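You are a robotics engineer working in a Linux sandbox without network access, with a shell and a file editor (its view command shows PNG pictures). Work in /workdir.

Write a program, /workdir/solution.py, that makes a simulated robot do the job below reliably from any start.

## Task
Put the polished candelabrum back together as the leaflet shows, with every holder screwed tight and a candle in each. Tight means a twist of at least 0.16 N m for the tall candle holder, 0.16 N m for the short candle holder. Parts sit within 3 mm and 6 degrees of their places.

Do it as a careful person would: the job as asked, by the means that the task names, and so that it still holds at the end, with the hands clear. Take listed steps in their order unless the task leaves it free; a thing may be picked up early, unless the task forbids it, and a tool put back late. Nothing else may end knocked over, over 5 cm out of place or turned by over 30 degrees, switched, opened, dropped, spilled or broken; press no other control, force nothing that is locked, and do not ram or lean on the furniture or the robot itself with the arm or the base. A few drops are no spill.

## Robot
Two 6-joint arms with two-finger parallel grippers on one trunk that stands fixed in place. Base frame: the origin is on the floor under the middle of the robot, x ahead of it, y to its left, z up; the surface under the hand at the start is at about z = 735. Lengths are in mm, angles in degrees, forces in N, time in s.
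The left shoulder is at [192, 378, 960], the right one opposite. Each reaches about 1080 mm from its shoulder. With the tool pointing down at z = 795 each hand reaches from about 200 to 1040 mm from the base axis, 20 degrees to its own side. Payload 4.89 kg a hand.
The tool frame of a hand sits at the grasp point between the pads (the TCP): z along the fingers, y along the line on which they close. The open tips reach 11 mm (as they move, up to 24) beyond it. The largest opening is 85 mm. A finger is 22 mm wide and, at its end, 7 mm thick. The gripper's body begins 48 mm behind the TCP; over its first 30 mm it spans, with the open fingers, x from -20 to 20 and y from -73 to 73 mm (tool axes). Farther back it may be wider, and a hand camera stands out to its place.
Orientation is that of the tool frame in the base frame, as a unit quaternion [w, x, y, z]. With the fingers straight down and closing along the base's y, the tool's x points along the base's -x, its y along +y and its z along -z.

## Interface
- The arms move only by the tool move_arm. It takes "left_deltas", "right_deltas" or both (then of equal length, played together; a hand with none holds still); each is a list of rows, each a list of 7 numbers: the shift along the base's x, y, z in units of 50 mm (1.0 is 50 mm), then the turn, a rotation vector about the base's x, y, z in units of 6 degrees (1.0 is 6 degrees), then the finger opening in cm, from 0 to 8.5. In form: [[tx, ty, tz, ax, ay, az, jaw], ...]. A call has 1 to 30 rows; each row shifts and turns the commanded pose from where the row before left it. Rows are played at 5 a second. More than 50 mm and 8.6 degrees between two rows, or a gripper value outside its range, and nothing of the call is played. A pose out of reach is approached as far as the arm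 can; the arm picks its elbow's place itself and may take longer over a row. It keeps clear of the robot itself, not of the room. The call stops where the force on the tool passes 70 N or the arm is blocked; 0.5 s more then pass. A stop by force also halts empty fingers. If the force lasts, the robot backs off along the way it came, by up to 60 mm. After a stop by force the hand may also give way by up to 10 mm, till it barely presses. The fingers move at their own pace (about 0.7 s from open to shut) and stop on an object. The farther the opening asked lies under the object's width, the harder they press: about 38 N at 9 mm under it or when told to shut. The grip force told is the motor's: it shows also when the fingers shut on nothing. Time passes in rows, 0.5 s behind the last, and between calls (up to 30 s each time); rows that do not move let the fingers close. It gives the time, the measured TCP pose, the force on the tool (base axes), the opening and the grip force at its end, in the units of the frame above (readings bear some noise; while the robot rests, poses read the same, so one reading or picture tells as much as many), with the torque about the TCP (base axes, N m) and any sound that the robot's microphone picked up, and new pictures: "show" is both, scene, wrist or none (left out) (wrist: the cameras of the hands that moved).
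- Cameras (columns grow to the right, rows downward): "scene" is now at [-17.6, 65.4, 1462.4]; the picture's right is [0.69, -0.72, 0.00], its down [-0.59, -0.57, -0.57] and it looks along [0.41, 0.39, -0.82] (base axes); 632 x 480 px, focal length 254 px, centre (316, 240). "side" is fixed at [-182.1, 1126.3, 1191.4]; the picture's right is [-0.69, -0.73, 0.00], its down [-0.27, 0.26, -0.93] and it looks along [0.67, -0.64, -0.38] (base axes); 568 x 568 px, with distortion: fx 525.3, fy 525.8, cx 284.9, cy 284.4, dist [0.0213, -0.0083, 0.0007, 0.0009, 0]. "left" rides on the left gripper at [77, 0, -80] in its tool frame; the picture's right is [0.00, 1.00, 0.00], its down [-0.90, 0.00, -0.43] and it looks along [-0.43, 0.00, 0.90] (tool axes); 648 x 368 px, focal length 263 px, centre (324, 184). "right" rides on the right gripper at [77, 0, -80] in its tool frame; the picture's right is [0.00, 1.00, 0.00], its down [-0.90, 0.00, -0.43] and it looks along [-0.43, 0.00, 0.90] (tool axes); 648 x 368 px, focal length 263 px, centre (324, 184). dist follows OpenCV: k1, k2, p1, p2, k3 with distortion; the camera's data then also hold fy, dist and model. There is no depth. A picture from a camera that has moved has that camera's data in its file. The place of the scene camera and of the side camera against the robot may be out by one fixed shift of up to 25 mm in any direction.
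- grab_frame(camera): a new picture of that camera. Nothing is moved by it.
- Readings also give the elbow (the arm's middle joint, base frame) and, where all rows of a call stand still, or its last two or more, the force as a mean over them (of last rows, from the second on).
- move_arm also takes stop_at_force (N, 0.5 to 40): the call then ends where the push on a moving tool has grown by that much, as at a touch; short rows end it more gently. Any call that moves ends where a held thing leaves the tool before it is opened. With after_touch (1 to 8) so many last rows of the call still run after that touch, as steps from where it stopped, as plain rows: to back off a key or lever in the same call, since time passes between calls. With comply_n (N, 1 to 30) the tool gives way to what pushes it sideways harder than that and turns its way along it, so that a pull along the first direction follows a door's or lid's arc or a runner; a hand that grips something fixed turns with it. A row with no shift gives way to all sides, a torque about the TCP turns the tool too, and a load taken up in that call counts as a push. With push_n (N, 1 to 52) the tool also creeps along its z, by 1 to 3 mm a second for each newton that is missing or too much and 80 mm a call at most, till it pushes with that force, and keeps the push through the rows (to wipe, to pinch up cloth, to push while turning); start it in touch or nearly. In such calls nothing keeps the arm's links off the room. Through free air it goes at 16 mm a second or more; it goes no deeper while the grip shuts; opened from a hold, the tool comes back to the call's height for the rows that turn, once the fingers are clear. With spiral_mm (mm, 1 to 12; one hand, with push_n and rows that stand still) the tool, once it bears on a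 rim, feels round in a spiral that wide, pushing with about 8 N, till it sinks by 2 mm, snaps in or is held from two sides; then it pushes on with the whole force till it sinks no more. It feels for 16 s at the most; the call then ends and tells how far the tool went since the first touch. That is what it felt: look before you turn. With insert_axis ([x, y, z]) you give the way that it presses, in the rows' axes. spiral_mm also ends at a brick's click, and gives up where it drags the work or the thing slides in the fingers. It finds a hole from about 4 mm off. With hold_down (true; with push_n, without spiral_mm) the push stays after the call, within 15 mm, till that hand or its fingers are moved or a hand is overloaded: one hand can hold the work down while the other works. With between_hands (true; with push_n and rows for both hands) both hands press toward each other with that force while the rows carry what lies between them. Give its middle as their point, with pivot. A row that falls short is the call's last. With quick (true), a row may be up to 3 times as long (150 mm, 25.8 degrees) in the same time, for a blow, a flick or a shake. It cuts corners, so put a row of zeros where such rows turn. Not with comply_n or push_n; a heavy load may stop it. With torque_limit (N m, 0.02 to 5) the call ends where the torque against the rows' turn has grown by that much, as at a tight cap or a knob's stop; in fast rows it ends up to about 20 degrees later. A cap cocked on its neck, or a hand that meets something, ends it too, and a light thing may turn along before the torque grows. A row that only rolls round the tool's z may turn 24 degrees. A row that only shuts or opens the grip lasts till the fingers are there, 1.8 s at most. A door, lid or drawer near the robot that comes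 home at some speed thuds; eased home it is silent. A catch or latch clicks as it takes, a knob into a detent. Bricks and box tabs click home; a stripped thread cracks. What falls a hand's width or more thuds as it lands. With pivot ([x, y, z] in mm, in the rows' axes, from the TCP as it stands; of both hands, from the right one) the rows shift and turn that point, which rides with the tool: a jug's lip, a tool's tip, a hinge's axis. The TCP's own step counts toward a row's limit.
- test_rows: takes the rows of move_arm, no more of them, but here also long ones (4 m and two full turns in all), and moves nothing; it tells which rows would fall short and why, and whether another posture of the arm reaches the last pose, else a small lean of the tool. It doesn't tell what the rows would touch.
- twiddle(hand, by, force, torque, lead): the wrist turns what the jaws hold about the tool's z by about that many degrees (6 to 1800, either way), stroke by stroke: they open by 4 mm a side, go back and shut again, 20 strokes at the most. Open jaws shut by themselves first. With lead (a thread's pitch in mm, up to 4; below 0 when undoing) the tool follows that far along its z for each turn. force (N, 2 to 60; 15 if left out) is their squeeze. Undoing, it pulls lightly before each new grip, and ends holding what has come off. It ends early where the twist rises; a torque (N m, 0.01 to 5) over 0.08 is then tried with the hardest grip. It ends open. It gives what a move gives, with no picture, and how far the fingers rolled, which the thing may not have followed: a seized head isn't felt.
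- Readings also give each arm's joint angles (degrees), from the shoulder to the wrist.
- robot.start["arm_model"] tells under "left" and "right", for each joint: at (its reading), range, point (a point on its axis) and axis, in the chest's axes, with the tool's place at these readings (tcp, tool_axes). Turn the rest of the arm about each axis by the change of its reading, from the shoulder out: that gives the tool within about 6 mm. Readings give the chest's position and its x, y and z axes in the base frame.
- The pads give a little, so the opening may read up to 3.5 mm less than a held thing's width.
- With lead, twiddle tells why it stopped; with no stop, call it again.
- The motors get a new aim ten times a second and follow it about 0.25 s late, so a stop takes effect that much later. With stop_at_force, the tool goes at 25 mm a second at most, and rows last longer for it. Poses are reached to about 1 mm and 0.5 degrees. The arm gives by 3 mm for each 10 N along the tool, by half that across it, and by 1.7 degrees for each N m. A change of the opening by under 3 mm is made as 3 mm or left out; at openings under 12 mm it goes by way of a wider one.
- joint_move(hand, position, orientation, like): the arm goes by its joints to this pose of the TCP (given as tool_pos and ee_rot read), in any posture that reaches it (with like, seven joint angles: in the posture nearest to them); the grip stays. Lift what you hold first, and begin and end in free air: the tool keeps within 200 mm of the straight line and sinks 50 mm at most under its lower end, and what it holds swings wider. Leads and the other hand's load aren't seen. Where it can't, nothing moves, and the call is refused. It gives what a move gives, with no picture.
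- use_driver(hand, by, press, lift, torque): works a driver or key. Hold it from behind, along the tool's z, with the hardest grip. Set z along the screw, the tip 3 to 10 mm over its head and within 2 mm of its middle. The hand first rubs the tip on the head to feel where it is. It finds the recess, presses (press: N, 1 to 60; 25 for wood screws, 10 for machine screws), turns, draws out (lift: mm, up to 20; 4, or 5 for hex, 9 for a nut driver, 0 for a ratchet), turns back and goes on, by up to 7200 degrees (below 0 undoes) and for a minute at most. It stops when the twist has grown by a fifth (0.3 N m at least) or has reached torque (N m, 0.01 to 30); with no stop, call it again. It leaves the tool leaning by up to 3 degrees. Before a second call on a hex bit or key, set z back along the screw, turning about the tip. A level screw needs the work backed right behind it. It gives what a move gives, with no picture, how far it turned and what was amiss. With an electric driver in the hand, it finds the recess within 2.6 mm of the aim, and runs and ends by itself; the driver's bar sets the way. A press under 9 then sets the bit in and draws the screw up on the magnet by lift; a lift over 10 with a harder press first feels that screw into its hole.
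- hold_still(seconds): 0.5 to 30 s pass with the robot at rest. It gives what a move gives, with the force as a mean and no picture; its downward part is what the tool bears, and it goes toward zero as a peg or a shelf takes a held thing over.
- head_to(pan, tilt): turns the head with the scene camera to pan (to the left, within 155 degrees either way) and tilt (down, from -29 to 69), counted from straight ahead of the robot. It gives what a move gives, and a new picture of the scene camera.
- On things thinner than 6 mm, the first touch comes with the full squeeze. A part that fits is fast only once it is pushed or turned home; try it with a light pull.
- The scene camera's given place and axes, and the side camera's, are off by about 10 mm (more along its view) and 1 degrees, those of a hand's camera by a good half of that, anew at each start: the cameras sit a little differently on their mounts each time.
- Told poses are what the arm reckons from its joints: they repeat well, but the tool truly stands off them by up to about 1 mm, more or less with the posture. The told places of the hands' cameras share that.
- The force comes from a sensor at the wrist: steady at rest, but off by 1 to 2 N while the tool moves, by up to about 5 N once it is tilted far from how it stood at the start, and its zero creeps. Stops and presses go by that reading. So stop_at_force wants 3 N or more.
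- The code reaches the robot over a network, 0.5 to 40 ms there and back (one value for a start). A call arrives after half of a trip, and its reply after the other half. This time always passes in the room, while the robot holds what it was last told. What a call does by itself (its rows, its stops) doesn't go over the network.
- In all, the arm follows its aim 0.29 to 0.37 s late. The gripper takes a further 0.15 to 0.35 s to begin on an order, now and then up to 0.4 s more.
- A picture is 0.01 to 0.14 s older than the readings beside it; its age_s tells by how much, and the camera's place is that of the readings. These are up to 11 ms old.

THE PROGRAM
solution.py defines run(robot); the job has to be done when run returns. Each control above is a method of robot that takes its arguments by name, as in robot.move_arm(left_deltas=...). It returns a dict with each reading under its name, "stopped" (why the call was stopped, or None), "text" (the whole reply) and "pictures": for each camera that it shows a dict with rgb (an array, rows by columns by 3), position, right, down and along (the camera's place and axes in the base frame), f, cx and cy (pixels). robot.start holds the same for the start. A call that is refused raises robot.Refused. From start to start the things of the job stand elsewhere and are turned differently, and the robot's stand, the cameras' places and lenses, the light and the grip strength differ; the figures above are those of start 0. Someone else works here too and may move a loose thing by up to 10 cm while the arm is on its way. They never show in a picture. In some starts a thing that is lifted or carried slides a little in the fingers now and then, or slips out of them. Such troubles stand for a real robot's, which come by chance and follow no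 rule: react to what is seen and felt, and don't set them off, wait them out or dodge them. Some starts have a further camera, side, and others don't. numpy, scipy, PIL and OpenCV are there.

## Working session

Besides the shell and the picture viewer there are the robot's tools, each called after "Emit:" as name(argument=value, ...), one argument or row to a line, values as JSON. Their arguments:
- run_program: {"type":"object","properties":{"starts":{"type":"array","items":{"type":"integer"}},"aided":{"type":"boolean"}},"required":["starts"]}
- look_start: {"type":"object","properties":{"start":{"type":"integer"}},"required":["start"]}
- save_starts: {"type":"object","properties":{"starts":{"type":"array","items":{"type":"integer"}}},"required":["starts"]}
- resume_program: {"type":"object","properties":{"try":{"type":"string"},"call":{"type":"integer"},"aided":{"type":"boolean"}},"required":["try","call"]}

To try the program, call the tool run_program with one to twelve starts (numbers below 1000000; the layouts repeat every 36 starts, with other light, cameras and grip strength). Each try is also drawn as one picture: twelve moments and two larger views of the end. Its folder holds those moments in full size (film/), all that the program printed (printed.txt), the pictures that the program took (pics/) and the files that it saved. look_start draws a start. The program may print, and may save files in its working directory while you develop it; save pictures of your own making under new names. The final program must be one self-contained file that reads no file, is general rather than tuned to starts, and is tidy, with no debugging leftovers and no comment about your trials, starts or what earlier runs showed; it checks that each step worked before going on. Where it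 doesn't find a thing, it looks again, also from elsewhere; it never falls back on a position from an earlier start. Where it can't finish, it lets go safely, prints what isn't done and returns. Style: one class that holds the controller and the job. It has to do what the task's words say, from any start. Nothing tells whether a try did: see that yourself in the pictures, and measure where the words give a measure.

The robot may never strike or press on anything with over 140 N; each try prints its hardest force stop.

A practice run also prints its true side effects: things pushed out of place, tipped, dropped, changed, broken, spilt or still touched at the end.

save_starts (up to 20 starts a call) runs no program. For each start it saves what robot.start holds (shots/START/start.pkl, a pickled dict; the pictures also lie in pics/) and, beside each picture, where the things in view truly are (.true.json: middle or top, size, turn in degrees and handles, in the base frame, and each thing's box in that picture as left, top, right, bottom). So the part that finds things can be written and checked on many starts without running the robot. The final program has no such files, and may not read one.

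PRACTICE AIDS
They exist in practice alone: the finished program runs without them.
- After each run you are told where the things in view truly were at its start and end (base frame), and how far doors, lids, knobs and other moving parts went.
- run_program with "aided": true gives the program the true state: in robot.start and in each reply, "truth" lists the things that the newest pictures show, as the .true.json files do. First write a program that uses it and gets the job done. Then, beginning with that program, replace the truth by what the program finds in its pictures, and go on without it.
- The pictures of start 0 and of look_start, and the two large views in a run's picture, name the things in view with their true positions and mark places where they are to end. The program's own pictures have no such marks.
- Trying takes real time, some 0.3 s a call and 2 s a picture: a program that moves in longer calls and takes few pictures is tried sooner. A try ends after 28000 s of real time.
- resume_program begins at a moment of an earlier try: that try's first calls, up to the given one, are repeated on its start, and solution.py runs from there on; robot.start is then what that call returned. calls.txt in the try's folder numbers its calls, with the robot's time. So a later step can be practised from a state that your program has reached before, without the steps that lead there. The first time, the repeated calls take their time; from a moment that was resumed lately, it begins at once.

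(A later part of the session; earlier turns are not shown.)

```bash
cd /workdir && cat src/00_head.py src/10_motion.py
```

```text
"""Reassembles the candelabrum: column, collar, branch, tall holder, pans, short holders, candles.

Units are mm, degrees and N, in the robot's base frame. A hand pose is (x, y, z, yaw, tilt):
the jaws always close along a level line, and a positive tilt lowers the camera's side.
"""
import contextlib
import functools
import itertools
from types import SimpleNamespace

import cv2
import numpy as np
from scipy.optimize import least_squares
from scipy.sparse.csgraph import dijkstra
from scipy.spatial.transform import Rotation

HANDS = ("left", "right")
UP = np.array([0.0, 0.0, 1.0])

# The hand camera in the tool frame: its place, and its right, down and along as columns.
CAMERA_AT = np.array([77.0, 0.0, -80.0])
CAMERA_AXES = np.array([[0.0, -0.9026, -0.4305], [1.0, 0.0, 0.0], [0.0, -0.4305, 0.9026]])

# The felt's red and blue against its green (as logarithms), and the level from which a channel is blown out.
FELT_TINT = np.array([0.395, 0.05])
BLOWN = 244

# The table and the felt mat on it. Mat axes: x away from the robot, y to the left.
TABLE_Z = 735.0
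TABLE_FRONT = -200.0
MAT_Z = 743.0
MAT_HALF = np.array([160.0, 400.0])
LEAFLET_HALF = np.array([10.0, 227.0, 160.0])
LEAFLET_LEAN = 30.0
PROP_HALF = np.array([150.0, 255.0, 1.0])
RACK_MARGIN = np.array([20.0, 20.0, 20.0])
PEG_HEIGHT = 10.0
SETTLING = 25.0

# Each kind of part, in heights above its own foot: how many there are; the tilts at which it can
# rest on a table; the sharp rims on its top and its outline, as (radius, height); the cylinders
# that enclose it, as (radius, bottom, top); and where it is gripped, as (width, height).
CUP = [(14.5, -22), (14.5, -3), (15.8, -2.8), (15.8, 0), (11.6, 0), (11.2, -18), (0, -18)]
KINDS = {
    "base": SimpleNamespace(
        count=1, tilts=(0,), rims=[], grip=None,
        outline=[(53, 6), (50, 10), (36, 17), (24, 24), (15, 30), (5, 30), (5, 126), (2.5, 130), (2.5, 141), (0, 141)],
        body=[(50, 6, 14), (38, 14, 22), (24, 22, 30), (5.5, 30, 130), (2.5, 130, 141)]),
    "branch": SimpleNamespace(
        count=1, tilts=(0,), rims=[(13.8, 41)], grip=(28.0, 43.0),
        outline=[(5, 16), (14, 16), (14, 41), (5, 41)], body=[(14, 16, 41)]),
    "pan": SimpleNamespace(
        count=4, tilts=(0, 180), rims=[(24.9, 10)], grip=(49.7, 9.0),
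        outline=[(3.5, 0), (11, 0), (20, 4), (25, 9), (25, 10), (23.5, 10), (19, 5), (11, 1.5), (3.5, 1.5)],
        body=[(25, 0, 10)]),
    "column": SimpleNamespace(
        count=1, tilts=(0, 81, 180), rims=[(13.1, 58), (6.2, 58)], grip=(40.0, 41.0),
        outline=[(6.2, 0), (14.5, 0), (14.5, 1), (12.5, 7), (17.5, 25), (21, 40), (21, 45), (13.1, 58), (6.2, 58)],
        body=[(16, 0, 20), (21, 20, 49), (18, 49, 54), (15.5, 54, 56), (13.5, 56, 58)]),
    "tall holder": SimpleNamespace(
        count=1, tilts=(0, 82, 180), rims=[(15.9, 52), (11.6, 52)], grip=(30.5, 41.0),
        outline=[(2.5, 0), (10, 0), (10, 2.5), (7.3, 4.5), (7.3, 22)] + [(r, 52 + z) for r, z in CUP],
        body=[(10, 0, 25), (16, 25, 52)]),
    "short holder": SimpleNamespace(
        count=4, tilts=(0, 87, 180), rims=[(15.9, 38), (11.6, 38)], grip=(30.5, 27.0),
        outline=[(2.5, 0), (10.5, 0), (10.5, 2.5), (7.3, 7)] + [(r, 38 + z) for r, z in CUP],
        body=[(11, 0, 11), (16, 11, 38)]),
    "collar": SimpleNamespace(
        count=1, tilts=(0, 90), rims=[(12.7, 20), (6.2, 20)], grip=(34.3, 10.0),
        outline=[(6.2, 0), (12.7, 0), (15.5, 4), (17.3, 10), (15.5, 16), (12.7, 19.2), (12.7, 20), (6.2, 20)],
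        body=[(17.3, 0, 16), (15, 16, 18), (13, 18, 20)]),
    "candle": SimpleNamespace(
        count=5, tilts=(0, 90), rims=[], grip=(20.9, 58.0),
        outline=[(0, 0), (10.5, 0), (10.5, 86), (7, 95), (0, 100)], body=[(10.5, 0, 100)]),
}
SMALL_KINDS = ["column", "tall holder", "short holder", "collar"]
BASE_HALF = 57.5
ARM_CURVE = [(13, 23.5), (28, 26), (40, 23), (55, 12), (68, 4), (78, 2.5), (88, 6), (93, 15), (93, 22)]
ARM_END = [(4.5, 21), (11.3, 34), (11.3, 35.5), (2.6, 35.5), (2.6, 47.5), (0, 47.5)]
ARM_BODY = [((13, 25), (38, 25), 6), ((38, 25), (70, 2), 6.5), ((68, 4), (95, 6), 7.5),
            ((93, 8), (93, 35.5), 11.3), ((93, 35.5), (93, 48), 2.6)]
ARM_REACH = 93.0
DISC = (11.3, 35.5)

# The places of the leaflet, in its order: the kind of part, the arm (None for the middle), the
# height of the part's foot there, and the height of the rod, stud or cup that it has to pass first.
PLACES = [SimpleNamespace(kind=kind, arm=arm, z=MAT_Z + z, entry=MAT_Z + entry) for kind, arms, z, entry in (
    ("column", [None], 30.0, 141.0), ("collar", [None], 88.0, 141.0), ("branch", [None], 92.0, 141.0),
    ("tall holder", [None], 132.0, 141.0), ("pan", range(4), 128.0, 140.0), ("short holder", range(4), 131.0, 140.0),
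    ("candle", range(4), 147.0, 169.0), ("candle", [None], 162.0, 184.0)) for arm in arms]
THREAD = 4.0
TIGHT = 0.16

# Handling: the hand's tilts for standing and for lying parts, how far the finger tips may reach past
# the gripping place, and the ways that the hand goes around a grip.
TILTS = (0.0, 15.0, -15.0, 30.0, -30.0, 45.0, -45.0)
LYING_TILTS = (0.0, 15.0, -15.0, 30.0, -30.0, 38.0, 45.0, -45.0, -53.0, -60.0)
BITES = {12.0: 0.0, 8.5: 8.0, 6.0: 25.0, 3.5: 70.0}
SPARES = {18.0: 0.0, 9.0: 25.0}
ASKEW = (0.0, 90.0, 20.0, -20.0, 70.0, -70.0, 45.0, -45.0)
FINGER_HALF = 11.0
SQUEEZE = 6.0
RELEASE = 14.0
BACK_OFF = 65.0
LIFT = 70.0
HOVER = 25.0
SEATED = 3.5
SPREAD = 175.0
ATTEMPTS = 6


class CandelabrumJob:
    def __init__(self, robot):
        self.robot = robot
        self.troubles = (RuntimeError, robot.Refused)
        self.reading = dict(robot.start)
        self.jaw = {hand: min(85.0, self.reading[f"{hand}_grip_width"]) for hand in HANDS}
        self.arms = {hand: self.measure_arm(hand) for hand in HANDS}
        self.mount = {hand: np.zeros(6) for hand in HANDS}
        self.cast = dict.fromkeys(HANDS + ("scene",), (0.0, 0.0))
        self.held = dict.fromkeys(HANDS)
        self.ordered = dict.fromkeys(HANDS)
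        self.calibrated = []
        self.shapes = {kind: self.shape(kind) for kind in KINDS}
        self.mat = None
        self.leaflet = None
        self.rack = None
        self.pegs = []
        self.parts = []
        self.lost = False
        self.barren = []
        self.misgrips = []
        self.searches = 0
        self.slack = []

    # ------------------------------------------------------------------ geometry

    @staticmethod
    def wrap(angle):
        return (angle + 180.0) % 360.0 - 180.0

    @staticmethod
    def heading(angle):
        return np.array([np.cos(np.radians(angle)), np.sin(np.radians(angle)), 0.0])

    @staticmethod
    def bearing(vector):
        return float(np.degrees(np.arctan2(vector[1], vector[0])))

    @staticmethod
    def spin(angle):
        return Rotation.from_euler("z", angle, degrees=True).as_matrix()

    @staticmethod
    def tool_axes(pose):
        """The tool's x, y and z as columns, for one pose or an array of them."""
        yaw, tilt = np.radians(pose[..., 3]), np.radians(pose[..., 4])
        c, s, ct, st = np.cos(yaw), np.sin(yaw), np.cos(tilt), np.sin(tilt)
        columns = [(-c * ct, -s * ct, -st), (-s, c, 0 * c), (c * st, s * st, -ct)]
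        return np.stack([np.stack(column, -1) for column in columns], -1)

    @staticmethod
    def axes_along(axis):
        """Some right-handed axes whose third is the given one."""
        side = np.cross(axis, UP if abs(axis[2]) < 0.9 else [0.0, -1.0, 0.0])
        side /= np.linalg.norm(side)
        return np.stack([side, np.cross(axis, side), axis], 1)

    def on_mat(self, x, y, z=MAT_Z):
        return self.mat.centre + self.spin(self.mat.yaw) @ [x, y, z]

    def in_mat_axes(self, points):
        return (points - self.mat.centre) @ self.spin(self.mat.yaw)

    # ------------------------------------------------------------------ kinematics

    def measure_arm(self, hand):
        """Link lengths, bending senses and joint zeros, taken from the robot's arm model."""
        model = self.reading["arm_model"][hand]
        chest = np.array(self.reading["chest position"])
        point, axis = np.array(model["point"]) + chest, np.array(model["axis"])
        tcp, axes = np.array(model["tcp"]) + chest, np.array(model["tool_axes"]).T
        across = axis[1]
        wrist = point[5] + axis[5] * ((point[6] - point[5]) @ axis[5])
        upper, fore = np.cross(across, point[3] - point[1]), np.cross(across, point[4] - point[3])
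        used = [0, 1, 3, 4, 5, 6]
        arm = SimpleNamespace(
            root=point[0], tool=np.linalg.norm(tcp - wrist), knuckle=(wrist - point[5]) @ axis[5],
            upper=np.linalg.norm(upper), fore=np.linalg.norm(fore),
            offsets=(np.array([point[1], point[4], wrist]) - point[0]) @ across,
            side=np.sign(np.cross(wrist - point[0], across)[2]),
            bend=np.sign(np.cross(upper, fore) @ across),
            flip=np.sign(np.cross(across, axes[:, 2]) @ axis[5]),
            senses=np.sign([axis[0][2], 1, axis[3] @ across, axis[4] @ across, 1, axis[6] @ axes[:, 2]]),
            limits=np.array(model["range"])[used], zeros=np.zeros(6))
        arm.zeros = np.array(model["at"])[used] - self.posture(arm, tcp[None], axes[None]).joints[0]
        return arm

    def posture(self, arm, tcp, axes):
        """Joint angles and joint places that bring the tool to the given places and axes."""
        def angle(a, b, about):
            return np.degrees(np.arctan2((np.cross(a, b) * about).sum(-1), (a * b).sum(-1)))

        along = axes[:, :, 2]
        wrist = tcp - arm.tool * along
        out = wrist - arm.root
        lateral = arm.offsets[2] / np.maximum(np.hypot(out[:, 0], out[:, 1]), 1.0)
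        swing = np.arctan2(out[:, 1], out[:, 0]) + arm.side * np.arccos(np.clip(lateral, -1, 1))
        across = np.stack([np.cos(swing), np.sin(swing), 0 * swing], 1)
        pitch = arm.flip * np.cross(across, along)
        pitch /= np.maximum(np.linalg.norm(pitch, axis=1, keepdims=True), 1e-9)
        span = out - arm.knuckle * pitch - arm.offsets[2] * across
        length = np.linalg.norm(span, axis=1, keepdims=True)
        share = (arm.upper ** 2 - arm.fore ** 2 + length ** 2) / (2 * length)
        rise = np.sqrt(np.maximum(arm.upper ** 2 - share ** 2, 0.0))
        upper = (share * span - arm.bend * rise * np.cross(across, span)) / length
        fore = span - upper
        joints = arm.zeros + arm.senses * np.stack([
            np.degrees(swing), angle(UP, upper, across), angle(upper, fore, across),
            angle(fore, pitch, across), angle(across, along, pitch), angle(pitch, axes[:, :, 0], along)], 1)
        middle = arm.limits.mean(1)
        joints = middle + self.wrap(joints - middle)
        slack = np.minimum(joints - arm.limits[:, 0], arm.limits[:, 1] - joints)
        slack[:, 2] = np.minimum(slack[:, 2], 1.2 * (joints[:, 2] - 3.0))
        slack[:, 4] = np.minimum(joints[:, 4], 180.0 - joints[:, 4]) - 15.0
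        slack[np.abs(lateral) > 0.8] = -1.0
        outer, inner = arm.offsets[0] * across, arm.offsets[1] * across
        chain = [arm.root + outer, arm.root + upper + outer, arm.root + upper + inner,
                 arm.root + span + inner, wrist - arm.knuckle * pitch, wrist]
        return SimpleNamespace(joints=joints, slack=slack, chain=np.stack(chain, 1))

    def posture_at(self, hand, poses):
        return self.posture(self.arms[hand], poses[:, :3], self.tool_axes(poses))

    # ------------------------------------------------------------------ clearance

    @staticmethod
    def tip_reach(opening):
        """How far the finger tips stand beyond the TCP at this opening."""
        return np.sqrt(57.0 ** 2 - (opening / 2 - 5.5) ** 2) - 32.5

    def hand_balls(self, opening):
        """The hand as balls (x, y, z, radius) in the tool frame."""
        tip, half = self.tip_reach(opening), opening / 2
        balls = [(x, side * (half + y), tip - back, radius) for side in (-1, 1)
                 for xs, y, back, radius in (((-9, 0, 9), 2, 2, 2), ((-9, 0, 9), 5.5, 2, 2),
                                             ((-7, 7), 7, 11, 6.5), ((-7, 7), 7, 21, 6.5),
                                             ((-7, 7), 7, 31, 6.5), ((-8, 8), 10, 44, 10),
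                                             ((-8, 8), 25, 48, 11)) for x in xs]
        balls += [(0, side * y, z, radius) for side in (-1, 1) for y, z, radius in (
            (min(half + 22, 60), -50, 21), (57, -78, 22), (18, -70, 24), (25, -95, 28))]
        balls += [(81, -10, -100, 21), (81, 10, -100, 21), (55, 0, -118, 14),
                  (-43, -18, -100, 22), (-43, 18, -100, 22)]
        balls += [(0, 0, z, 46) for z in (-125, -160, -200)]
        return np.array(balls, float)

    @staticmethod
    def link_balls(chain):
        """The arm's links as balls along the chain of its joints."""
        balls = []
        for link, (count, radius) in enumerate(((6, 66), (2, 66), (7, 50), (3, 56), (3, 54))):
            share = np.linspace(0, 1, count)[None, :, None]
            centres = chain[:, link, None] * (1 - share) + chain[:, link + 1, None] * share
            balls.append(np.concatenate([centres, np.full(centres.shape[:2] + (1,), radius)], 2))
        return np.concatenate(balls, 1)

    def box(self, centre, yaw, half, lean=0.0):
        axes = self.spin(yaw) @ Rotation.from_euler("y", lean, degrees=True).as_matrix()
        return SimpleNamespace(centre=np.array(centre, float), axes=axes, half=np.array(half, float), round=False)

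    def rod(self, start, end, radius):
        length = np.linalg.norm(end - start)
        return SimpleNamespace(centre=(start + end) / 2, axes=self.axes_along((end - start) / length),
                               half=np.array([radius, radius, length / 2]), round=True)

    @staticmethod
    def distance(solids, balls):
        """The gap between each ball and the solid nearest to it."""
        flat = balls.reshape(-1, 4)
        gap = np.full(len(flat), 60.0)
        for solid in solids:
            reach = np.abs(solid.axes) @ solid.half + 60.0
            near = np.flatnonzero((np.abs(flat[:, :3] - solid.centre) < reach + flat[:, 3:]).all(1))
            local = np.abs((flat[near, :3] - solid.centre) @ solid.axes)
            if solid.round:
                local[:, 0], local[:, 1] = np.hypot(local[:, 0], local[:, 1]), -1e3
            local -= solid.half
            signed = np.linalg.norm(np.maximum(local, 0), axis=1) + np.minimum(local.max(1), 0)
            gap[near] = np.minimum(gap[near], signed - flat[near, 3])
        return gap.reshape(balls.shape[:-1])

    def enclosure(self, kind):
        """The solids that enclose a kind of part, in its own axes."""
        solids = [self.rod(low * UP, high * UP, radius) for radius, low, high in KINDS[kind].body]
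        if kind == "base":
            solids.append(self.box(3.0 * UP, 0.0, (BASE_HALF, BASE_HALF, 3.0)))
        if kind == "branch":
            solids += [self.rod(r0 * out + z0 * UP, r1 * out + z1 * UP, radius)
                       for out in map(self.heading, (0, 90, 180, 270)) for (r0, z0), (r1, z1), radius in ARM_BODY]
        return solids

    def part_solids(self, part):
        return [SimpleNamespace(centre=part.foot + part.axes @ solid.centre, axes=part.axes @ solid.axes,
                                half=solid.half, round=solid.round) for solid in self.shapes[part.kind].solids]

    def mat_solid(self, margin=0.0):
        return self.box(self.on_mat(0, 0, TABLE_Z), self.mat.yaw, (*MAT_HALF + margin, MAT_Z - TABLE_Z))

    def table_top(self):
        return [self.box(self.on_mat(100, 0, TABLE_Z - 35), self.mat.yaw, (310, 620, 35)), self.mat_solid(2.5)]

    def things(self, without=None):
        """All that stands on the table; before the survey, the room that it may take."""
        things = [self.leaflet or self.box(self.on_mat(330, 0, TABLE_Z + 130), self.mat.yaw, (20, 450, 160), LEAFLET_LEAN)]
        if not self.parts:
            things += [self.box(self.on_mat(0, 0, TABLE_Z), self.mat.yaw, (260, 450, 70)),
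                       self.box(self.on_mat(0, -150, TABLE_Z), self.mat.yaw, (160, 250, 150))]
        things += self.pegs + ([self.rack] if self.rack else [])
        return things + [solid for part in self.parts if part is not without for solid in self.part_solids(part)]

    def arm_solids(self, hand, pose):
        chain = self.posture_at(hand, pose[None]).chain[0]
        return [self.rod(a, b, 72) for a, b in zip(chain, chain[1:])] + [
            self.rod(chain[0] - 72 * UP, chain[0] + 72 * UP, 68), self.rod(chain[-1], pose[:3], 120)]

    def solids(self, hand):
        """All that a hand has to keep clear of on its way: table, things, the wall behind and the other arm."""
        wall, other = self.box(self.on_mat(530, 0), self.mat.yaw, (50, 1500, 900)), self.other(hand)
        return self.table_top() + self.things() + [wall] + self.arm_solids(other, self.pose(other))

    def load_balls(self, hand):
        grip = self.held[hand]
        return grip and np.column_stack([grip.hull, np.full(len(grip.hull), 2.0)])

    def own_body(self):
        """The robot's stand, head post and shoulders."""
        return [self.box((0, 0, 740), 0, (140, 570, 62)), self.box((-60, 0, 1170), 0, (90, 70, 370))] + [
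            self.rod(arm.root - 160 * UP, arm.root + 70 * UP, 72) for arm in self.arms.values()]

    def clearance(self, hand, poses, opening, solids, load=None, slack=10.0, steady=0.0):
        """For each pose, the least gap between arm, hand or load and anything else; -99 out of reach.

        The joints keep slack degrees from their ends. The shoulder, which can't stray, gets steady mm of credit.
        """
        posture = self.posture_at(hand, poses)
        reachable = posture.slack.min(1) > slack
        gaps = np.full(len(poses), -99.0)
        if not reachable.any():
            return gaps
        local = self.hand_balls(opening)
        local[:, 3] += np.where(local[:, 3] > 12, 4.0, 0.0)
        if load is not None:
            local = np.vstack([local, load])
        poses = poses[reachable]
        balls = np.repeat(local[None], len(poses), 0)
        balls[..., :3] = poses[:, None, :3] + local[:, :3] @ self.tool_axes(poses).transpose(0, 2, 1)
        links = self.link_balls(posture.chain[reachable])
        links[:, 0, 3] -= steady
        body = self.own_body()
        gaps[reachable] = np.min([
            self.distance(solids + body, balls).min(1), self.distance(solids, links).min(1),
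            self.distance(body, links[:, -6:]).min(1),
            self.gap_to_upper_arm(posture.chain[reachable], balls)], 0)
        return gaps

    @staticmethod
    def gap_to_upper_arm(chain, balls):
        start, step = chain[:, None, 0], (chain[:, 1] - chain[:, 0])[:, None]
        share = np.clip(((balls[..., :3] - start) * step).sum(-1) / (step * step).sum(-1), 0, 1)
        apart = np.linalg.norm(balls[..., :3] - start - share[..., None] * step, axis=-1)
        return (apart - balls[..., 3]).min(1) - 66.0

    # ------------------------------------------------------------------ moving

    @staticmethod
    def other(hand):
        return HANDS[1 - HANDS.index(hand)]

    def command(self, control, **arguments):
        reply = getattr(self.robot, control)(**arguments)
        self.reading.update(reply)
        return reply

    def measured_axes(self, hand):
        w, x, y, z = self.reading[f"{hand}_ee_rot"]
        return Rotation.from_quat([x, y, z, w]).as_matrix()

    def pose(self, hand):
        axes = self.measured_axes(hand)
        yaw = self.bearing(axes[:, 1]) - 90.0
        tilt = np.degrees(np.arctan2(axes[:, 2] @ self.heading(yaw), -axes[2, 2]))
        return np.array([*self.reading[f"{hand}_tool_pos"], self.wrap(yaw), tilt])

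    @staticmethod
    def raised(pose, by):
        return pose + [0, 0, by, 0, 0]

    def within_reach(self, hand, pose, goal):
        """The goal, or the last pose on the straight way to it that the arm can still take."""
        way = np.linspace(pose, goal, 20)
        return way[np.cumprod(self.posture_at(hand, way[1:]).slack.min(1) > 10.0).sum()]

    def polar(self, hand, poses):
        """Poses as an arm meets them: swing and distance from its shoulder, height, yaw against the swing, tilt."""
        arm = self.arms[hand]
        out = poses[:, :2] - arm.root[:2]
        swing = np.degrees(np.arctan2(out[:, 1], out[:, 0]))
        roll = -arm.senses[5] * self.posture_at(hand, poses).joints[:, 5]
        return np.column_stack([swing, np.hypot(*out.T), poses[:, 2], roll + self.wrap(poses[:, 3] - swing - roll), poses[:, 4]])

    def unpolar(self, hand, polar):
        swing, distance, z, yaw, tilt = polar.T
        x, y, _ = self.arms[hand].root
        return np.column_stack([x + distance * np.cos(np.radians(swing)), y + distance * np.sin(np.radians(swing)),
                                z, yaw + swing, tilt])

    @staticmethod
    def steps(a, b, step):
        """How many rows of at most step mm and 7.5 degrees lead from one polar pose to another."""
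        swing, distance, z, yaw, tilt = np.moveaxis(b - a, -1, 0)
        arc = np.radians(swing) * np.maximum(a[..., 1], b[..., 1])
        return np.maximum(np.sqrt(arc ** 2 + distance ** 2 + z ** 2) / step, np.hypot(yaw + swing, tilt) / 7.5)

    @staticmethod
    def between(a, b, steps):
        """The poses of a leg, without its start, in about so many steps; it begins and ends gently."""
        count = max(1, int(np.ceil(steps)))
        weights = np.array([0.4, 0.8] + [1.0] * (count - 2) + [0.8, 0.4] if count > 1 else [1.0])
        return a + np.cumsum(weights)[:, None] / weights.sum() * (b - a)

    def play(self, hand, poses, **options):
        """Moves the hand through the poses, a row each. True unless it was stopped."""
        start, ordered = self.pose(hand)[:3], self.ordered[hand]
        if ordered is not None and np.linalg.norm(ordered - start) < 1.5:
            start += 0.75 * (ordered - start)
        axes = np.concatenate([[self.measured_axes(hand)], self.tool_axes(poses)])
        turns = Rotation.from_matrix(axes[1:] @ axes[:-1].transpose(0, 2, 1)).as_rotvec(degrees=True)
        rows = np.column_stack([np.diff(np.vstack([start, poses[:, :3]]), axis=0) / 50.0, turns / 6.0,
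                                np.full(len(turns), self.jaw[hand] / 10.0)])
        self.ordered[hand] = None
        for first in range(0, len(rows), 30):
            if self.command("move_arm", **{f"{hand}_deltas": rows[first:first + 30].tolist()}, **options)["stopped"]:
                return False
        self.ordered[hand] = poses[-1, :3]
        return True

    def slide(self, hand, pose, step=20.0, **options):
        """Moves the hand straight to a pose nearby. True unless it was stopped."""
        start = self.pose(hand)
        way = np.array([*(pose - start)[:3], self.wrap(pose[3] - start[3]), pose[4] - start[4]])
        steps = max(np.linalg.norm(way[:3]) / step, np.linalg.norm(way[3:]) / 7.5)
        return self.play(hand, self.between(start, start + way, steps), **options)

    def set_jaw(self, hand, opening):
        self.jaw[hand] = float(np.clip(opening, 0.0, 85.0))
        self.command("move_arm", **{f"{hand}_deltas": [[0.0] * 6 + [self.jaw[hand] / 10.0]]})
        return self.reading[f"{hand}_grip_width"]

    def bear_down(self, hand, rows, turn=0.0, **options):
        """Rows in which the hand pushes down on the spot, turning by so much in all."""
        self.ordered[hand] = None
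        row = [0.0] * 5 + [turn / rows / 6.0, self.jaw[hand] / 10.0]
        return self.command("move_arm", **{f"{hand}_deltas": [row] * rows}, **options)["stopped"]

    def stations(self, hand, ends):
        """Polar poses at which a route between two ends may turn: above and behind them, and scattered between."""
        moves = [(0, inward, up, 0, 0) for up in (30, 70, 120, 190, 270) for inward in (0, -60)]
        random = np.random.default_rng(0)
        scattered = ends[0] + random.uniform(size=(120, 1)) * (ends[1] - ends[0]) + random.uniform(
            (-15, -130, 0, -50, -20), (15, 130, 260, 50, 20), (120, 5)) * random.uniform(0.3, 1.5, (120, 1))
        scattered[:, 4] *= random.uniform(size=120)
        if self.held[hand]:
            places = self.in_mat_axes(self.unpolar(hand, scattered)[:, :3])
            scattered = scattered[(np.abs(places[:, :2]) < MAT_HALF).all(1)]
        hubs = ends * [1, 0, 0, 1, 0] + [0.0, 540.0, 1130.0, 0.0, 0.0]
        return np.vstack([ends[0] + moves, ends[1] + moves, hubs, 0.7 * ends + 0.3 * hubs, 0.4 * ends + 0.6 * hubs, scattered])

    def route(self, hand, goal):
        """The poses of a short route to the goal that keeps the joints in range and clear of everything, or None."""
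        def gaps(poses):
            return self.clearance(hand, poses, self.reading[f"{hand}_grip_width"], solids, self.load_balls(hand), 2.0, 14.0)

        def spare(poses):
            from_ends = end_gaps - 2.0 + 0.3 * np.linalg.norm(poses[:, None, :3] - ends[:, :3], axis=2)
            return gaps(poses) - np.minimum(from_ends.min(1), 22.0)

        @functools.lru_cache(maxsize=None)
        def free(a, b):
            poses = self.unpolar(hand, np.linspace(nodes[a], nodes[b], int(self.steps(nodes[a], nodes[b], 15.0)) + 2))
            return np.abs(np.diff(self.posture_at(hand, poses).joints, axis=0)).max() < 25.0 and spare(poses[1:]).min() >= 0

        solids, ends = self.solids(hand), np.array([self.pose(hand), goal])
        end_gaps = np.maximum(gaps(ends), -5.0)
        nodes = self.polar(hand, ends)
        if end_gaps[1] < 0:
            return None
        stations = self.stations(hand, nodes)
        nodes = np.vstack([nodes, stations[spare(self.unpolar(hand, stations)) >= 0]])
        costs = self.steps(nodes[:, None], nodes, 45.0) + 3.0
        for _ in range(150):
            before = dijkstra(costs, indices=1, return_predecessors=True)[1]
            if before[0] < 0:
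                break
            path = [0]
            while path[-1] != 1:
                path.append(before[path[-1]])
            blocked = next(((a, b) for a, b in zip(path, path[1:]) if not free(a, b)), None)
            if not blocked:
                step = 30.0 if self.held[hand] else 45.0
                legs = [self.between(a, b, self.steps(a, b, step)) for a, b in zip(nodes[path], nodes[path[1:]])]
                return self.unpolar(hand, np.vstack([np.vstack([leg, leg[-1]]) for leg in legs])[:-1])
            costs[blocked] = costs[blocked[::-1]] = np.inf
            costs[list(blocked)] += 0.5
        return None

    def travel(self, hand, goal):
        """Brings the hand through free air to the goal. False, with nothing moved, if there is no way."""
        poses = self.route(hand, goal)
        if poses is None:
            return False
        if not self.play(hand, poses):
            raise RuntimeError(f"the {hand} hand was stopped on its way")
        if np.linalg.norm(self.pose(hand)[:3] - goal[:3]) > 6.0:
            raise RuntimeError(f"the {hand} hand fell short")
        return True

    def rest_pose(self, hand):
        """A pose high beside the robot, where this arm leaves the table to the other."""
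        root, outward = self.arms[hand].root, 1.0 if hand == "left" else -1.0
        farthest = np.clip(outward * self.bearing(self.mat.centre - root) + 75.0, 20.0, 100.0)
        swings = outward * (farthest - np.arange(0.0, 61.0, 10.0))
        poses = self.unpolar(hand, np.array([(swing, 400.0, 1130.0, 0.0, 0.0) for swing in swings]))
        return poses[np.minimum(self.clearance(hand, poses, 85.0, self.things()), 30.0).argmax()]

    def rest(self, hand):
        goal = self.rest_pose(hand)
        if np.linalg.norm(self.pose(hand)[:3] - goal[:3]) > 20.0 and not self.travel(hand, goal):
            raise RuntimeError(f"the {hand} hand has no clear way back")
```

```bash
cd /workdir && cat src/20_see.py
```

```text
    # ------------------------------------------------------------------ pictures

    def picture(self, camera):
        """A new picture, with the camera's place as told and the hand's pose beside it."""
        data = self.robot.grab_frame(camera=camera)["pictures"][camera]
        left, _, right = np.linalg.svd(np.stack([data["right"], data["down"], data["along"]], 1))
        view = SimpleNamespace(camera=camera, rgb=np.asarray(data["rgb"]), focal=float(data["f"]),
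                               middle=np.array([data["cx"], data["cy"]]) - 0.5,
                               told_at=np.array(data["position"], float), told_axes=left @ right, maps={})
        if camera in HANDS:
            view.opening = self.reading[f"{camera}_grip_width"]
            view.tcp, view.tool = self.pose(camera)[:3], self.measured_axes(camera)
        else:
            view.links = np.vstack([self.link_balls(self.posture_at(hand, self.pose(hand)[None]).chain)[0] for hand in HANDS])
        return self.aim(view, self.mount.get(camera, np.zeros(6)))

    @staticmethod
    def aim(view, mount):
        """Corrects the camera's told place and axes for the way it sits on its mount."""
        view.at = view.told_at + view.told_axes @ mount[:3]
        view.axes = view.told_axes @ Rotation.from_rotvec(mount[3:6], degrees=True).as_matrix()
        return view

    @staticmethod
    def project(view, points):
        local = (points - view.at) @ view.axes
        return view.middle + view.focal * local[..., :2] / np.maximum(local[..., 2:], 1.0)

    @staticmethod
    def rays(view, pixels):
        flat = (pixels - view.middle) / view.focal
        rays = np.concatenate([flat, np.ones(flat.shape[:-1] + (1,))], -1) @ view.axes.T
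        return rays / np.linalg.norm(rays, axis=-1, keepdims=True)

    def unproject(self, view, pixels, z):
        rays = self.rays(view, pixels)
        return view.at + rays * (z - view.at[2]) / np.minimum(rays[..., 2:], -1e-3)

    def sample(self, view, image, points, kind=cv2.INTER_LINEAR):
        """The image's values where the points (rows by columns by 3) appear; zero outside it."""
        pixels = np.clip(self.project(view, points), -9.0, 9999.0).astype(np.float32)
        return cv2.remap(image, pixels[..., 0], pixels[..., 1], kind)

    def grid(self, centre, yaw, half, pitch):
        """A level grid of points: rows run along the heading, columns to its left."""
        x, y = (np.arange(-h, h + pitch / 2, pitch) for h in half)
        return centre + x[:, None, None] * self.heading(yaw) + y[None, :, None] * self.heading(yaw + 90.0)

    def unhidden(self, view, margin=2):
        """1 where the picture shows something other than the robot: its arms, or its own hand's fingers."""
        mask = np.ones(view.rgb.shape[:2], np.uint8)
        if view.camera not in HANDS:
            for *centre, radius in view.links:
                depth = (centre - view.at) @ view.axes[:, 2]
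                if depth > radius:
                    pixel = np.round(self.project(view, np.array(centre))).astype(int)
                    cv2.circle(mask, pixel.tolist(), int(1.2 * view.focal * radius / depth), 0, -1)
        else:
            tip, half = self.tip_reach(view.opening), view.opening / 2
            blocks = (((12, -1, 14, tip + 1), (12, -1, 14, tip - 38)),
                      ((15, -2, 22, tip - 35), (18, -2, 36, tip - 46)),
                      ((18, -2, 36, tip - 44), (21, -half, 75 - half, -50)),
                      ((21, -half, 75 - half, -47), (21, -half, 75 - half, -80)))
            for side, block in itertools.product((-1, 1), blocks):
                corners = np.array([(x, side * (half + y), z) for wide, inner, outer, z in block
                                    for x in (-wide, wide) for y in (inner, outer)])
                pixels = self.project(view, view.tcp + corners @ view.tool.T)
                cv2.fillConvexPoly(mask, cv2.convexHull(np.round(pixels).astype(np.int32)), 0)
        return cv2.erode(mask, np.ones((2 * margin + 1,) * 2, np.uint8), borderValue=0)

    def colours(self, view, blur):
        """The picture's red and blue against its green (as logarithms), and the green itself.

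        The camera's cast is taken out. A channel that is blown out counts as bright as the brightest.
        """
        red, blue = self.cast[view.camera]
        rgb = view.rgb / np.exp([red, 0.0, blue], dtype=np.float32) + 6.0
        brightest = functools.reduce(np.maximum, cv2.split(rgb))[..., None]
        red, green, blue = cv2.split(cv2.GaussianBlur(np.where(view.rgb > BLOWN, brightest, rgb), (0, 0), blur))
        return np.log(red / green), np.log(blue / green), green

    def balance(self, views):
        """Learns a camera's colour cast from the bright and nearly colourless things that it sees.

        A hand's camera goes by the silver on the mat, after a first guess from the felt.
        """
        camera, samples = views[0].camera, []
        self.cast[camera] = (0.0, 0.0)
        for view in views:
            unblown = cv2.erode((view.rgb <= BLOWN).all(2).astype(np.uint8), np.ones((5, 5), np.uint8))
            colours = np.dstack(self.colours(view, 1.0)) * (self.unhidden(view) * unblown)[..., None]
            if camera in HANDS:
                colours = self.sample(view, colours, self.grid(self.on_mat(0.0, 0.0), self.mat.yaw, MAT_HALF - 40.0, 2.0),
                                      cv2.INTER_NEAREST)
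            samples.append(colours[colours[..., 2] > 0])
        tints, green = np.hsplit(np.vstack(samples), [2])
        guess, within = (np.median(tints, 0) - FELT_TINT, (0.12, 0.04)) if camera in HANDS else ((0.0, 0.0), 0.16)
        red, blue = tints[(green[:, 0] > 100) & (np.abs(tints - guess) < within).all(1)].T
        self.cast[camera] = (np.percentile(red, 60), np.median(blue)) if len(red) > 200 else tuple(guess)

    def feltness(self, view, blur):
        """Above about 0.25 on the wine-red felt, near zero or below on wood, metal and paper."""
        red, blue, _ = self.colours(view, blur)
        return np.minimum(red + blue, 0.3 + 5.0 * blue) * self.unhidden(view)

    # ------------------------------------------------------------------ the table

    def mosaic(self, scenes, points):
        """The mean of the views' maps at the points, nearer views counting more, and their weight."""
        total, weight = 0.0, 0.02
        for view, image in scenes:
            values = self.sample(view, image, points)
            trust = (300.0 / np.linalg.norm(points - view.at, axis=-1)) ** 2 * (values != 0)
            total, weight = total + trust * values, weight + trust
        return (total / weight).astype(np.float32), weight

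    def find_mat(self, views, middle, half, pitch, yaws):
        """The felt rectangle's middle and heading, searched for around a place."""
        scenes = [(view, np.clip((self.feltness(view, 1.2) - 0.17) / 0.1, -1.0, 1.0) * self.unhidden(view))
                  for view in views]
        middle = middle * [1, 1, 0] + MAT_Z * UP
        felt = self.mosaic(scenes, self.grid(middle, 0.0, (half, half), pitch))[0]
        if views[0].camera not in HANDS:
            felt = np.maximum(felt, -0.3)
        centre, size = (len(felt) - 1) / 2, tuple(2 * (MAT_HALF[::-1] / pitch).astype(int) + 1)
        fits = []
        for yaw in yaws:
            turned = cv2.warpAffine(felt, cv2.getRotationMatrix2D((centre, centre), -yaw, 1.0), felt.shape)
            _, score, _, (column, row) = cv2.minMaxLoc(cv2.boxFilter(turned, -1, size))
            place = middle * [1, 1, 0] + self.spin(yaw) @ [pitch * (row - centre), pitch * (column - centre), 0.0]
            fits.append(SimpleNamespace(centre=place, score=score,
                                        yaw=yaw if place @ self.heading(yaw) > 0 else self.wrap(yaw + 180.0)))
        return max(fits, key=lambda fit: fit.score)

    def find_leaflet(self, views):
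        """The leaning leaflet as a box, from the plane on which two pictures of its print agree."""
        def plane(x, turn, pitch):
            axes = self.part_axes(self.mat.yaw + turn, LEAFLET_LEAN)
            return (self.on_mat(x, 0.0, TABLE_Z) + np.arange(20.0, 290.0, pitch)[:, None, None] * axes[:, 2]
                    + np.arange(-450.0, 450.0, pitch)[None, :, None] * axes[:, 1])

        def agreement(x, turn):
            a, b = (self.sample(view, print_, plane(x, turn, 5.0)).ravel() for view, print_ in prints)
            a, b = a * (b != 0), b * (a != 0)
            return a @ b / np.sqrt((a @ a + 0.5) * (b @ b + 0.5)), x, turn

        prints, papers = [], []
        for view in views:
            red, blue, green = self.colours(view, 6.0)
            prints.append((view, np.log(self.colours(view, 2.0)[2] / green) * self.unhidden(view, 8) * (red < 0.12)))
            papers.append((view, np.where((red < 0.1) & (blue < -0.03), 1.0, -1.0) * self.unhidden(view)))
        _, x, turn = max(agreement(x, turn) for x in np.arange(170.0, 400.0, 6.0) for turn in np.arange(-36, 37, 3.0))
        score, x, turn = max(agreement(x + dx, turn + more) for dx in np.arange(-6.0, 7.0) for more in np.arange(-3, 3.1, 0.5))
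        if score < 0.3:
            return None
        points = plane(x, turn, 5.0)
        paper = self.mosaic(papers, points)[0].mean(0)
        foot = points[0, np.convolve(paper, np.ones(int((LEAFLET_HALF[1] - 15.0) * 2 / 5.0)), "same").argmax()]
        axes = self.part_axes(self.mat.yaw + turn, LEAFLET_LEAN)
        return self.box(foot + axes @ (LEAFLET_HALF * [1, 0, 1] - [0.0, 0.0, 16.0]), self.mat.yaw + turn,
                        LEAFLET_HALF, LEAFLET_LEAN)

    def felt_matches(self, views, search):
        """Pairs of pixels that show the same bit of the felt's grain in two pictures."""
        points = self.grid(self.on_mat(0.0, 0.0), self.mat.yaw, MAT_HALF + 60.0, 1.0)
        grains, usable = [], []
        for view in views:
            grey = self.sample(view, view.rgb.astype(np.float32).mean(2), points, cv2.INTER_CUBIC)
            grains.append(cv2.GaussianBlur(grey, (0, 0), 0.7) - cv2.GaussianBlur(grey, (0, 0), 3.0))
            felt = (self.sample(view, self.feltness(view, 2.0), points) > 0.2) & (
                np.linalg.norm(points - view.at, axis=-1) < 420.0)
            usable.append(cv2.erode(felt.astype(np.uint8), np.ones((31, 31), np.uint8), borderValue=0))
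        matches, wide = [], 14 + search
        for a, b in itertools.combinations(range(len(views)), 2):
            found = []
            shared = np.argwhere((usable[a] & usable[b])[wide:-wide:14, wide:-wide:14]) * 14 + wide
            for row, column in shared[::1 + len(shared) // 60]:
                fit = cv2.matchTemplate(grains[b][row - wide:row + wide + 1, column - wide:column + wide + 1],
                                        grains[a][row - 14:row + 15, column - 14:column + 15], cv2.TM_CCOEFF_NORMED)
                _, peak, _, (u, v) = cv2.minMaxLoc(fit)
                if peak > 0.45 and 0 < min(u, v) and max(u, v) < 2 * search:
                    shift = [v + self.peak_offset(*fit[v - 1:v + 2, u]) - search,
                             u + self.peak_offset(*fit[v, u - 1:u + 2]) - search, 0.0]
                    found.append([points[row, column], points[row, column] + self.spin(self.mat.yaw) @ shift])
            if len(found) >= 6:
                found = np.array(found)
                shifts = found[:, 1] - found[:, 0]
                agreed = np.linalg.norm(shifts - np.median(shifts, 0), axis=1) < 1.5 + search / 5
                if agreed.sum() >= max(6, len(found) / 2):
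                    matches.append((views[a], self.project(views[a], found[agreed, 0]),
                                    views[b], self.project(views[b], found[agreed, 1])))
        return matches

    @staticmethod
    def peak_offset(before, peak, after):
        return 0.5 * (before - after) / np.minimum(before + after - 2 * peak, -1e-9)

    def fit_mount(self, views):
        """How the camera sits on its hand, such that its pictures agree on the felt; None if unsure."""
        def misfit(mount):
            for view in views:
                self.aim(view, mount)
            apart = [(self.project(b, self.unproject(a, in_a, MAT_Z)) - in_b).ravel() for a, in_a, b, in_b in matches]
            return np.concatenate(apart + [mount / [20, 20, 20, 1.5, 1.5, 1.5]])

        mount = self.mount[views[0].camera]
        for search in (24, 4):
            matches = self.felt_matches([self.aim(view, mount) for view in views], search)
            if len(matches) < 6:
                return None
            fit = least_squares(misfit, mount, loss="soft_l1", f_scale=0.3)
            mount = fit.x
        misfit(mount)
        self.note('mount', mount.round(2), 'pairs', len(matches), 'n', len(fit.fun) // 2, 'res', np.median(np.abs(fit.fun)).round(2))  #DEV
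        return mount if np.median(np.abs(fit.fun)) < 0.6 else None

    def view_poses(self, target, distance, yaws, pitches):
        """Hand poses from which the camera looks at the target, by heading and pitch."""
        poses = np.array([[0.0, 0.0, 0.0, yaw, 64.5 - pitch] for yaw in yaws for pitch in pitches])
        poses[:, :3] = target - self.tool_axes(poses) @ (CAMERA_AT + distance * CAMERA_AXES[:, 2])
        return poses

    def look_from(self, hand, poses, costs):
        """Takes a picture from the cheapest of the poses that the hand can get to; None if there is none."""
        self.rest(self.other(hand))
        gaps = self.clearance(hand, poses, self.reading[f"{hand}_grip_width"], self.solids(hand), slack=15.0)
        roomy = [index for index in np.argsort(costs + 2.0 * np.maximum(30.0 - gaps, 0.0)) if gaps[index] > 15.0]
        return self.picture(hand) if any(self.travel(hand, poses[index]) for index in roomy[:4]) else None

    def hands_for(self, place):
        """The hands with a calibrated camera, the one that reaches the place most easily first."""
        return sorted(self.calibrated, key=lambda hand: abs(np.linalg.norm((place - self.arms[hand].root)[:2]) - 520.0))

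    def obstruction(self, poses, target):
        """For each pose, by how many mm known things reach into the camera's line to the target."""
        eyes = poses[:, None, :3] + (self.tool_axes(poses) @ CAMERA_AT)[:, None]
        line = target + np.linspace(0.2, 1.0, 14)[:, None] * (eyes - target)
        balls = np.concatenate([line, np.full(line.shape[:2] + (1,), 15.0)], 2)
        around = [solid for part in self.parts for solid in self.part_solids(part)
                  if np.linalg.norm((solid.centre - target)[:2]) > 20.0 or solid.centre[2] > target[2] + 80.0]
        return np.maximum(-self.distance(around, balls).min(1), 0.0)

    def look(self, hands, target, distance, yaw, pitch):
        """A picture of the target by the first hand that can take one, about as asked; else None."""
        for hand in hands:
            farther = (0.0, 35.0, 80.0, 140.0)
            poses = [self.view_poses(target, distance + more, yaw + np.arange(-180, 180, 15),
                                     np.clip(pitch + np.arange(-27, 19, 9), 20, 90)) for more in farther]
            costs = [np.hypot(some[:, 3] - yaw, 3 * (64.5 - some[:, 4] - pitch)) + more for some, more in zip(poses, farther)]
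            poses, costs = np.vstack(poses), np.concatenate(costs)
            view = self.look_from(hand, poses, costs + 10.0 * self.obstruction(poses, target))
            if view:
                return view
        return None

    def calibrate(self, hand):
        """Looks at the felt from several sides to learn how this hand's camera sits."""
        root = self.arms[hand].root
        spots = [self.on_mat(x, y) for x in (-70.0, 0.0) for y in (-300.0, -200.0, 180.0, 260.0)]
        spots.sort(key=lambda spot: abs(np.linalg.norm((spot - root)[:2]) - 560.0))
        views = []
        for spot in spots[:3]:
            ahead = self.bearing(spot - root)
            for x, y, distance, turn, pitch in ((0, 60, 300, -80, 64), (50, -50, 290, -20, 55), (-20, 0, 230, 0, 72),
                                                (30, 50, 290, 25, 86), (0, -60, 270, 80, 64)):
                target = spot + self.spin(self.mat.yaw) @ [x, y, 0.0]
                views += filter(None, [self.look([hand], target, distance, ahead + turn, pitch)])
            if views:
                self.balance(views)
                mount = self.fit_mount(views)
                if mount is not None:
                    self.mount[hand] = mount
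                    self.calibrated.append(hand)
                    return views
        return []

    def find_table(self):
        """The mat as the head's camera sees it, with the head turned if need be."""
        for pan in (None, 0.0, 45.0, -45.0):
            if pan is not None:
                self.command("head_to", pan=pan, tilt=50.0)
            view = self.picture("scene")
            self.balance([view])
            mat = self.find_mat([view], np.array([500.0, 0.0, 0.0]), 1100.0, 6.0, np.arange(-90.0, 90.0, 1.5))
            self.note('scene mat', mat.centre.round(), mat.yaw, round(mat.score, 2))  #DEV
            if mat.score > 0.08:
                return mat
        raise RuntimeError("the mat is not in sight")

    def overview(self, turn):
        """Pictures that cover the table from above."""
        views = []
        for x, y, pitch in ((-90, -240, 72), (170, -230, 81), (190, -60, 72), (190, 60, 90), (-90, 20, 72),
                            (-90, 290, 72), (110, 290, 72)):
            target = self.on_mat(x, y)
            views.append(self.look(self.hands_for(target), target, 310.0, self.mat.yaw + turn, pitch))
        return list(filter(None, views))

    def survey(self):
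        """Finds the mat, calibrates the hands' cameras on it, then finds the leaflet and the parts."""
        self.mat = self.find_table()
        for hand in HANDS:
            self.rest(hand)
        self.mat = self.find_table()
        views = [view for hand in HANDS for view in self.calibrate(hand)]
        if not views:
            raise RuntimeError("neither camera could be calibrated on the felt")
        views += self.overview(0.0)
        for hand in self.calibrated:
            own = [view for view in views if view.camera == hand]
            self.balance(own)
            mount = self.fit_mount(own)
            self.mount[hand] = self.mount[hand] if mount is None else mount
            for view in own:
                self.aim(view, self.mount[hand])
        self.mat = self.find_mat(views, self.mat.centre, 520.0, 1.0, self.mat.yaw + np.arange(-4.0, 4.1, 0.25))
        for turn in (25.0, 10.0):
            sides = [self.look(self.hands_for(self.on_mat(0, 220 * side)), self.on_mat(260, 130 * side, 790),
                               400.0, self.mat.yaw - turn * side, 35.0) for side in (1, -1)]
            self.leaflet = all(sides) and self.find_leaflet(sides) or None
            if self.leaflet:
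                break
        self.dev_views = views, sides  #DEV
        return views
```

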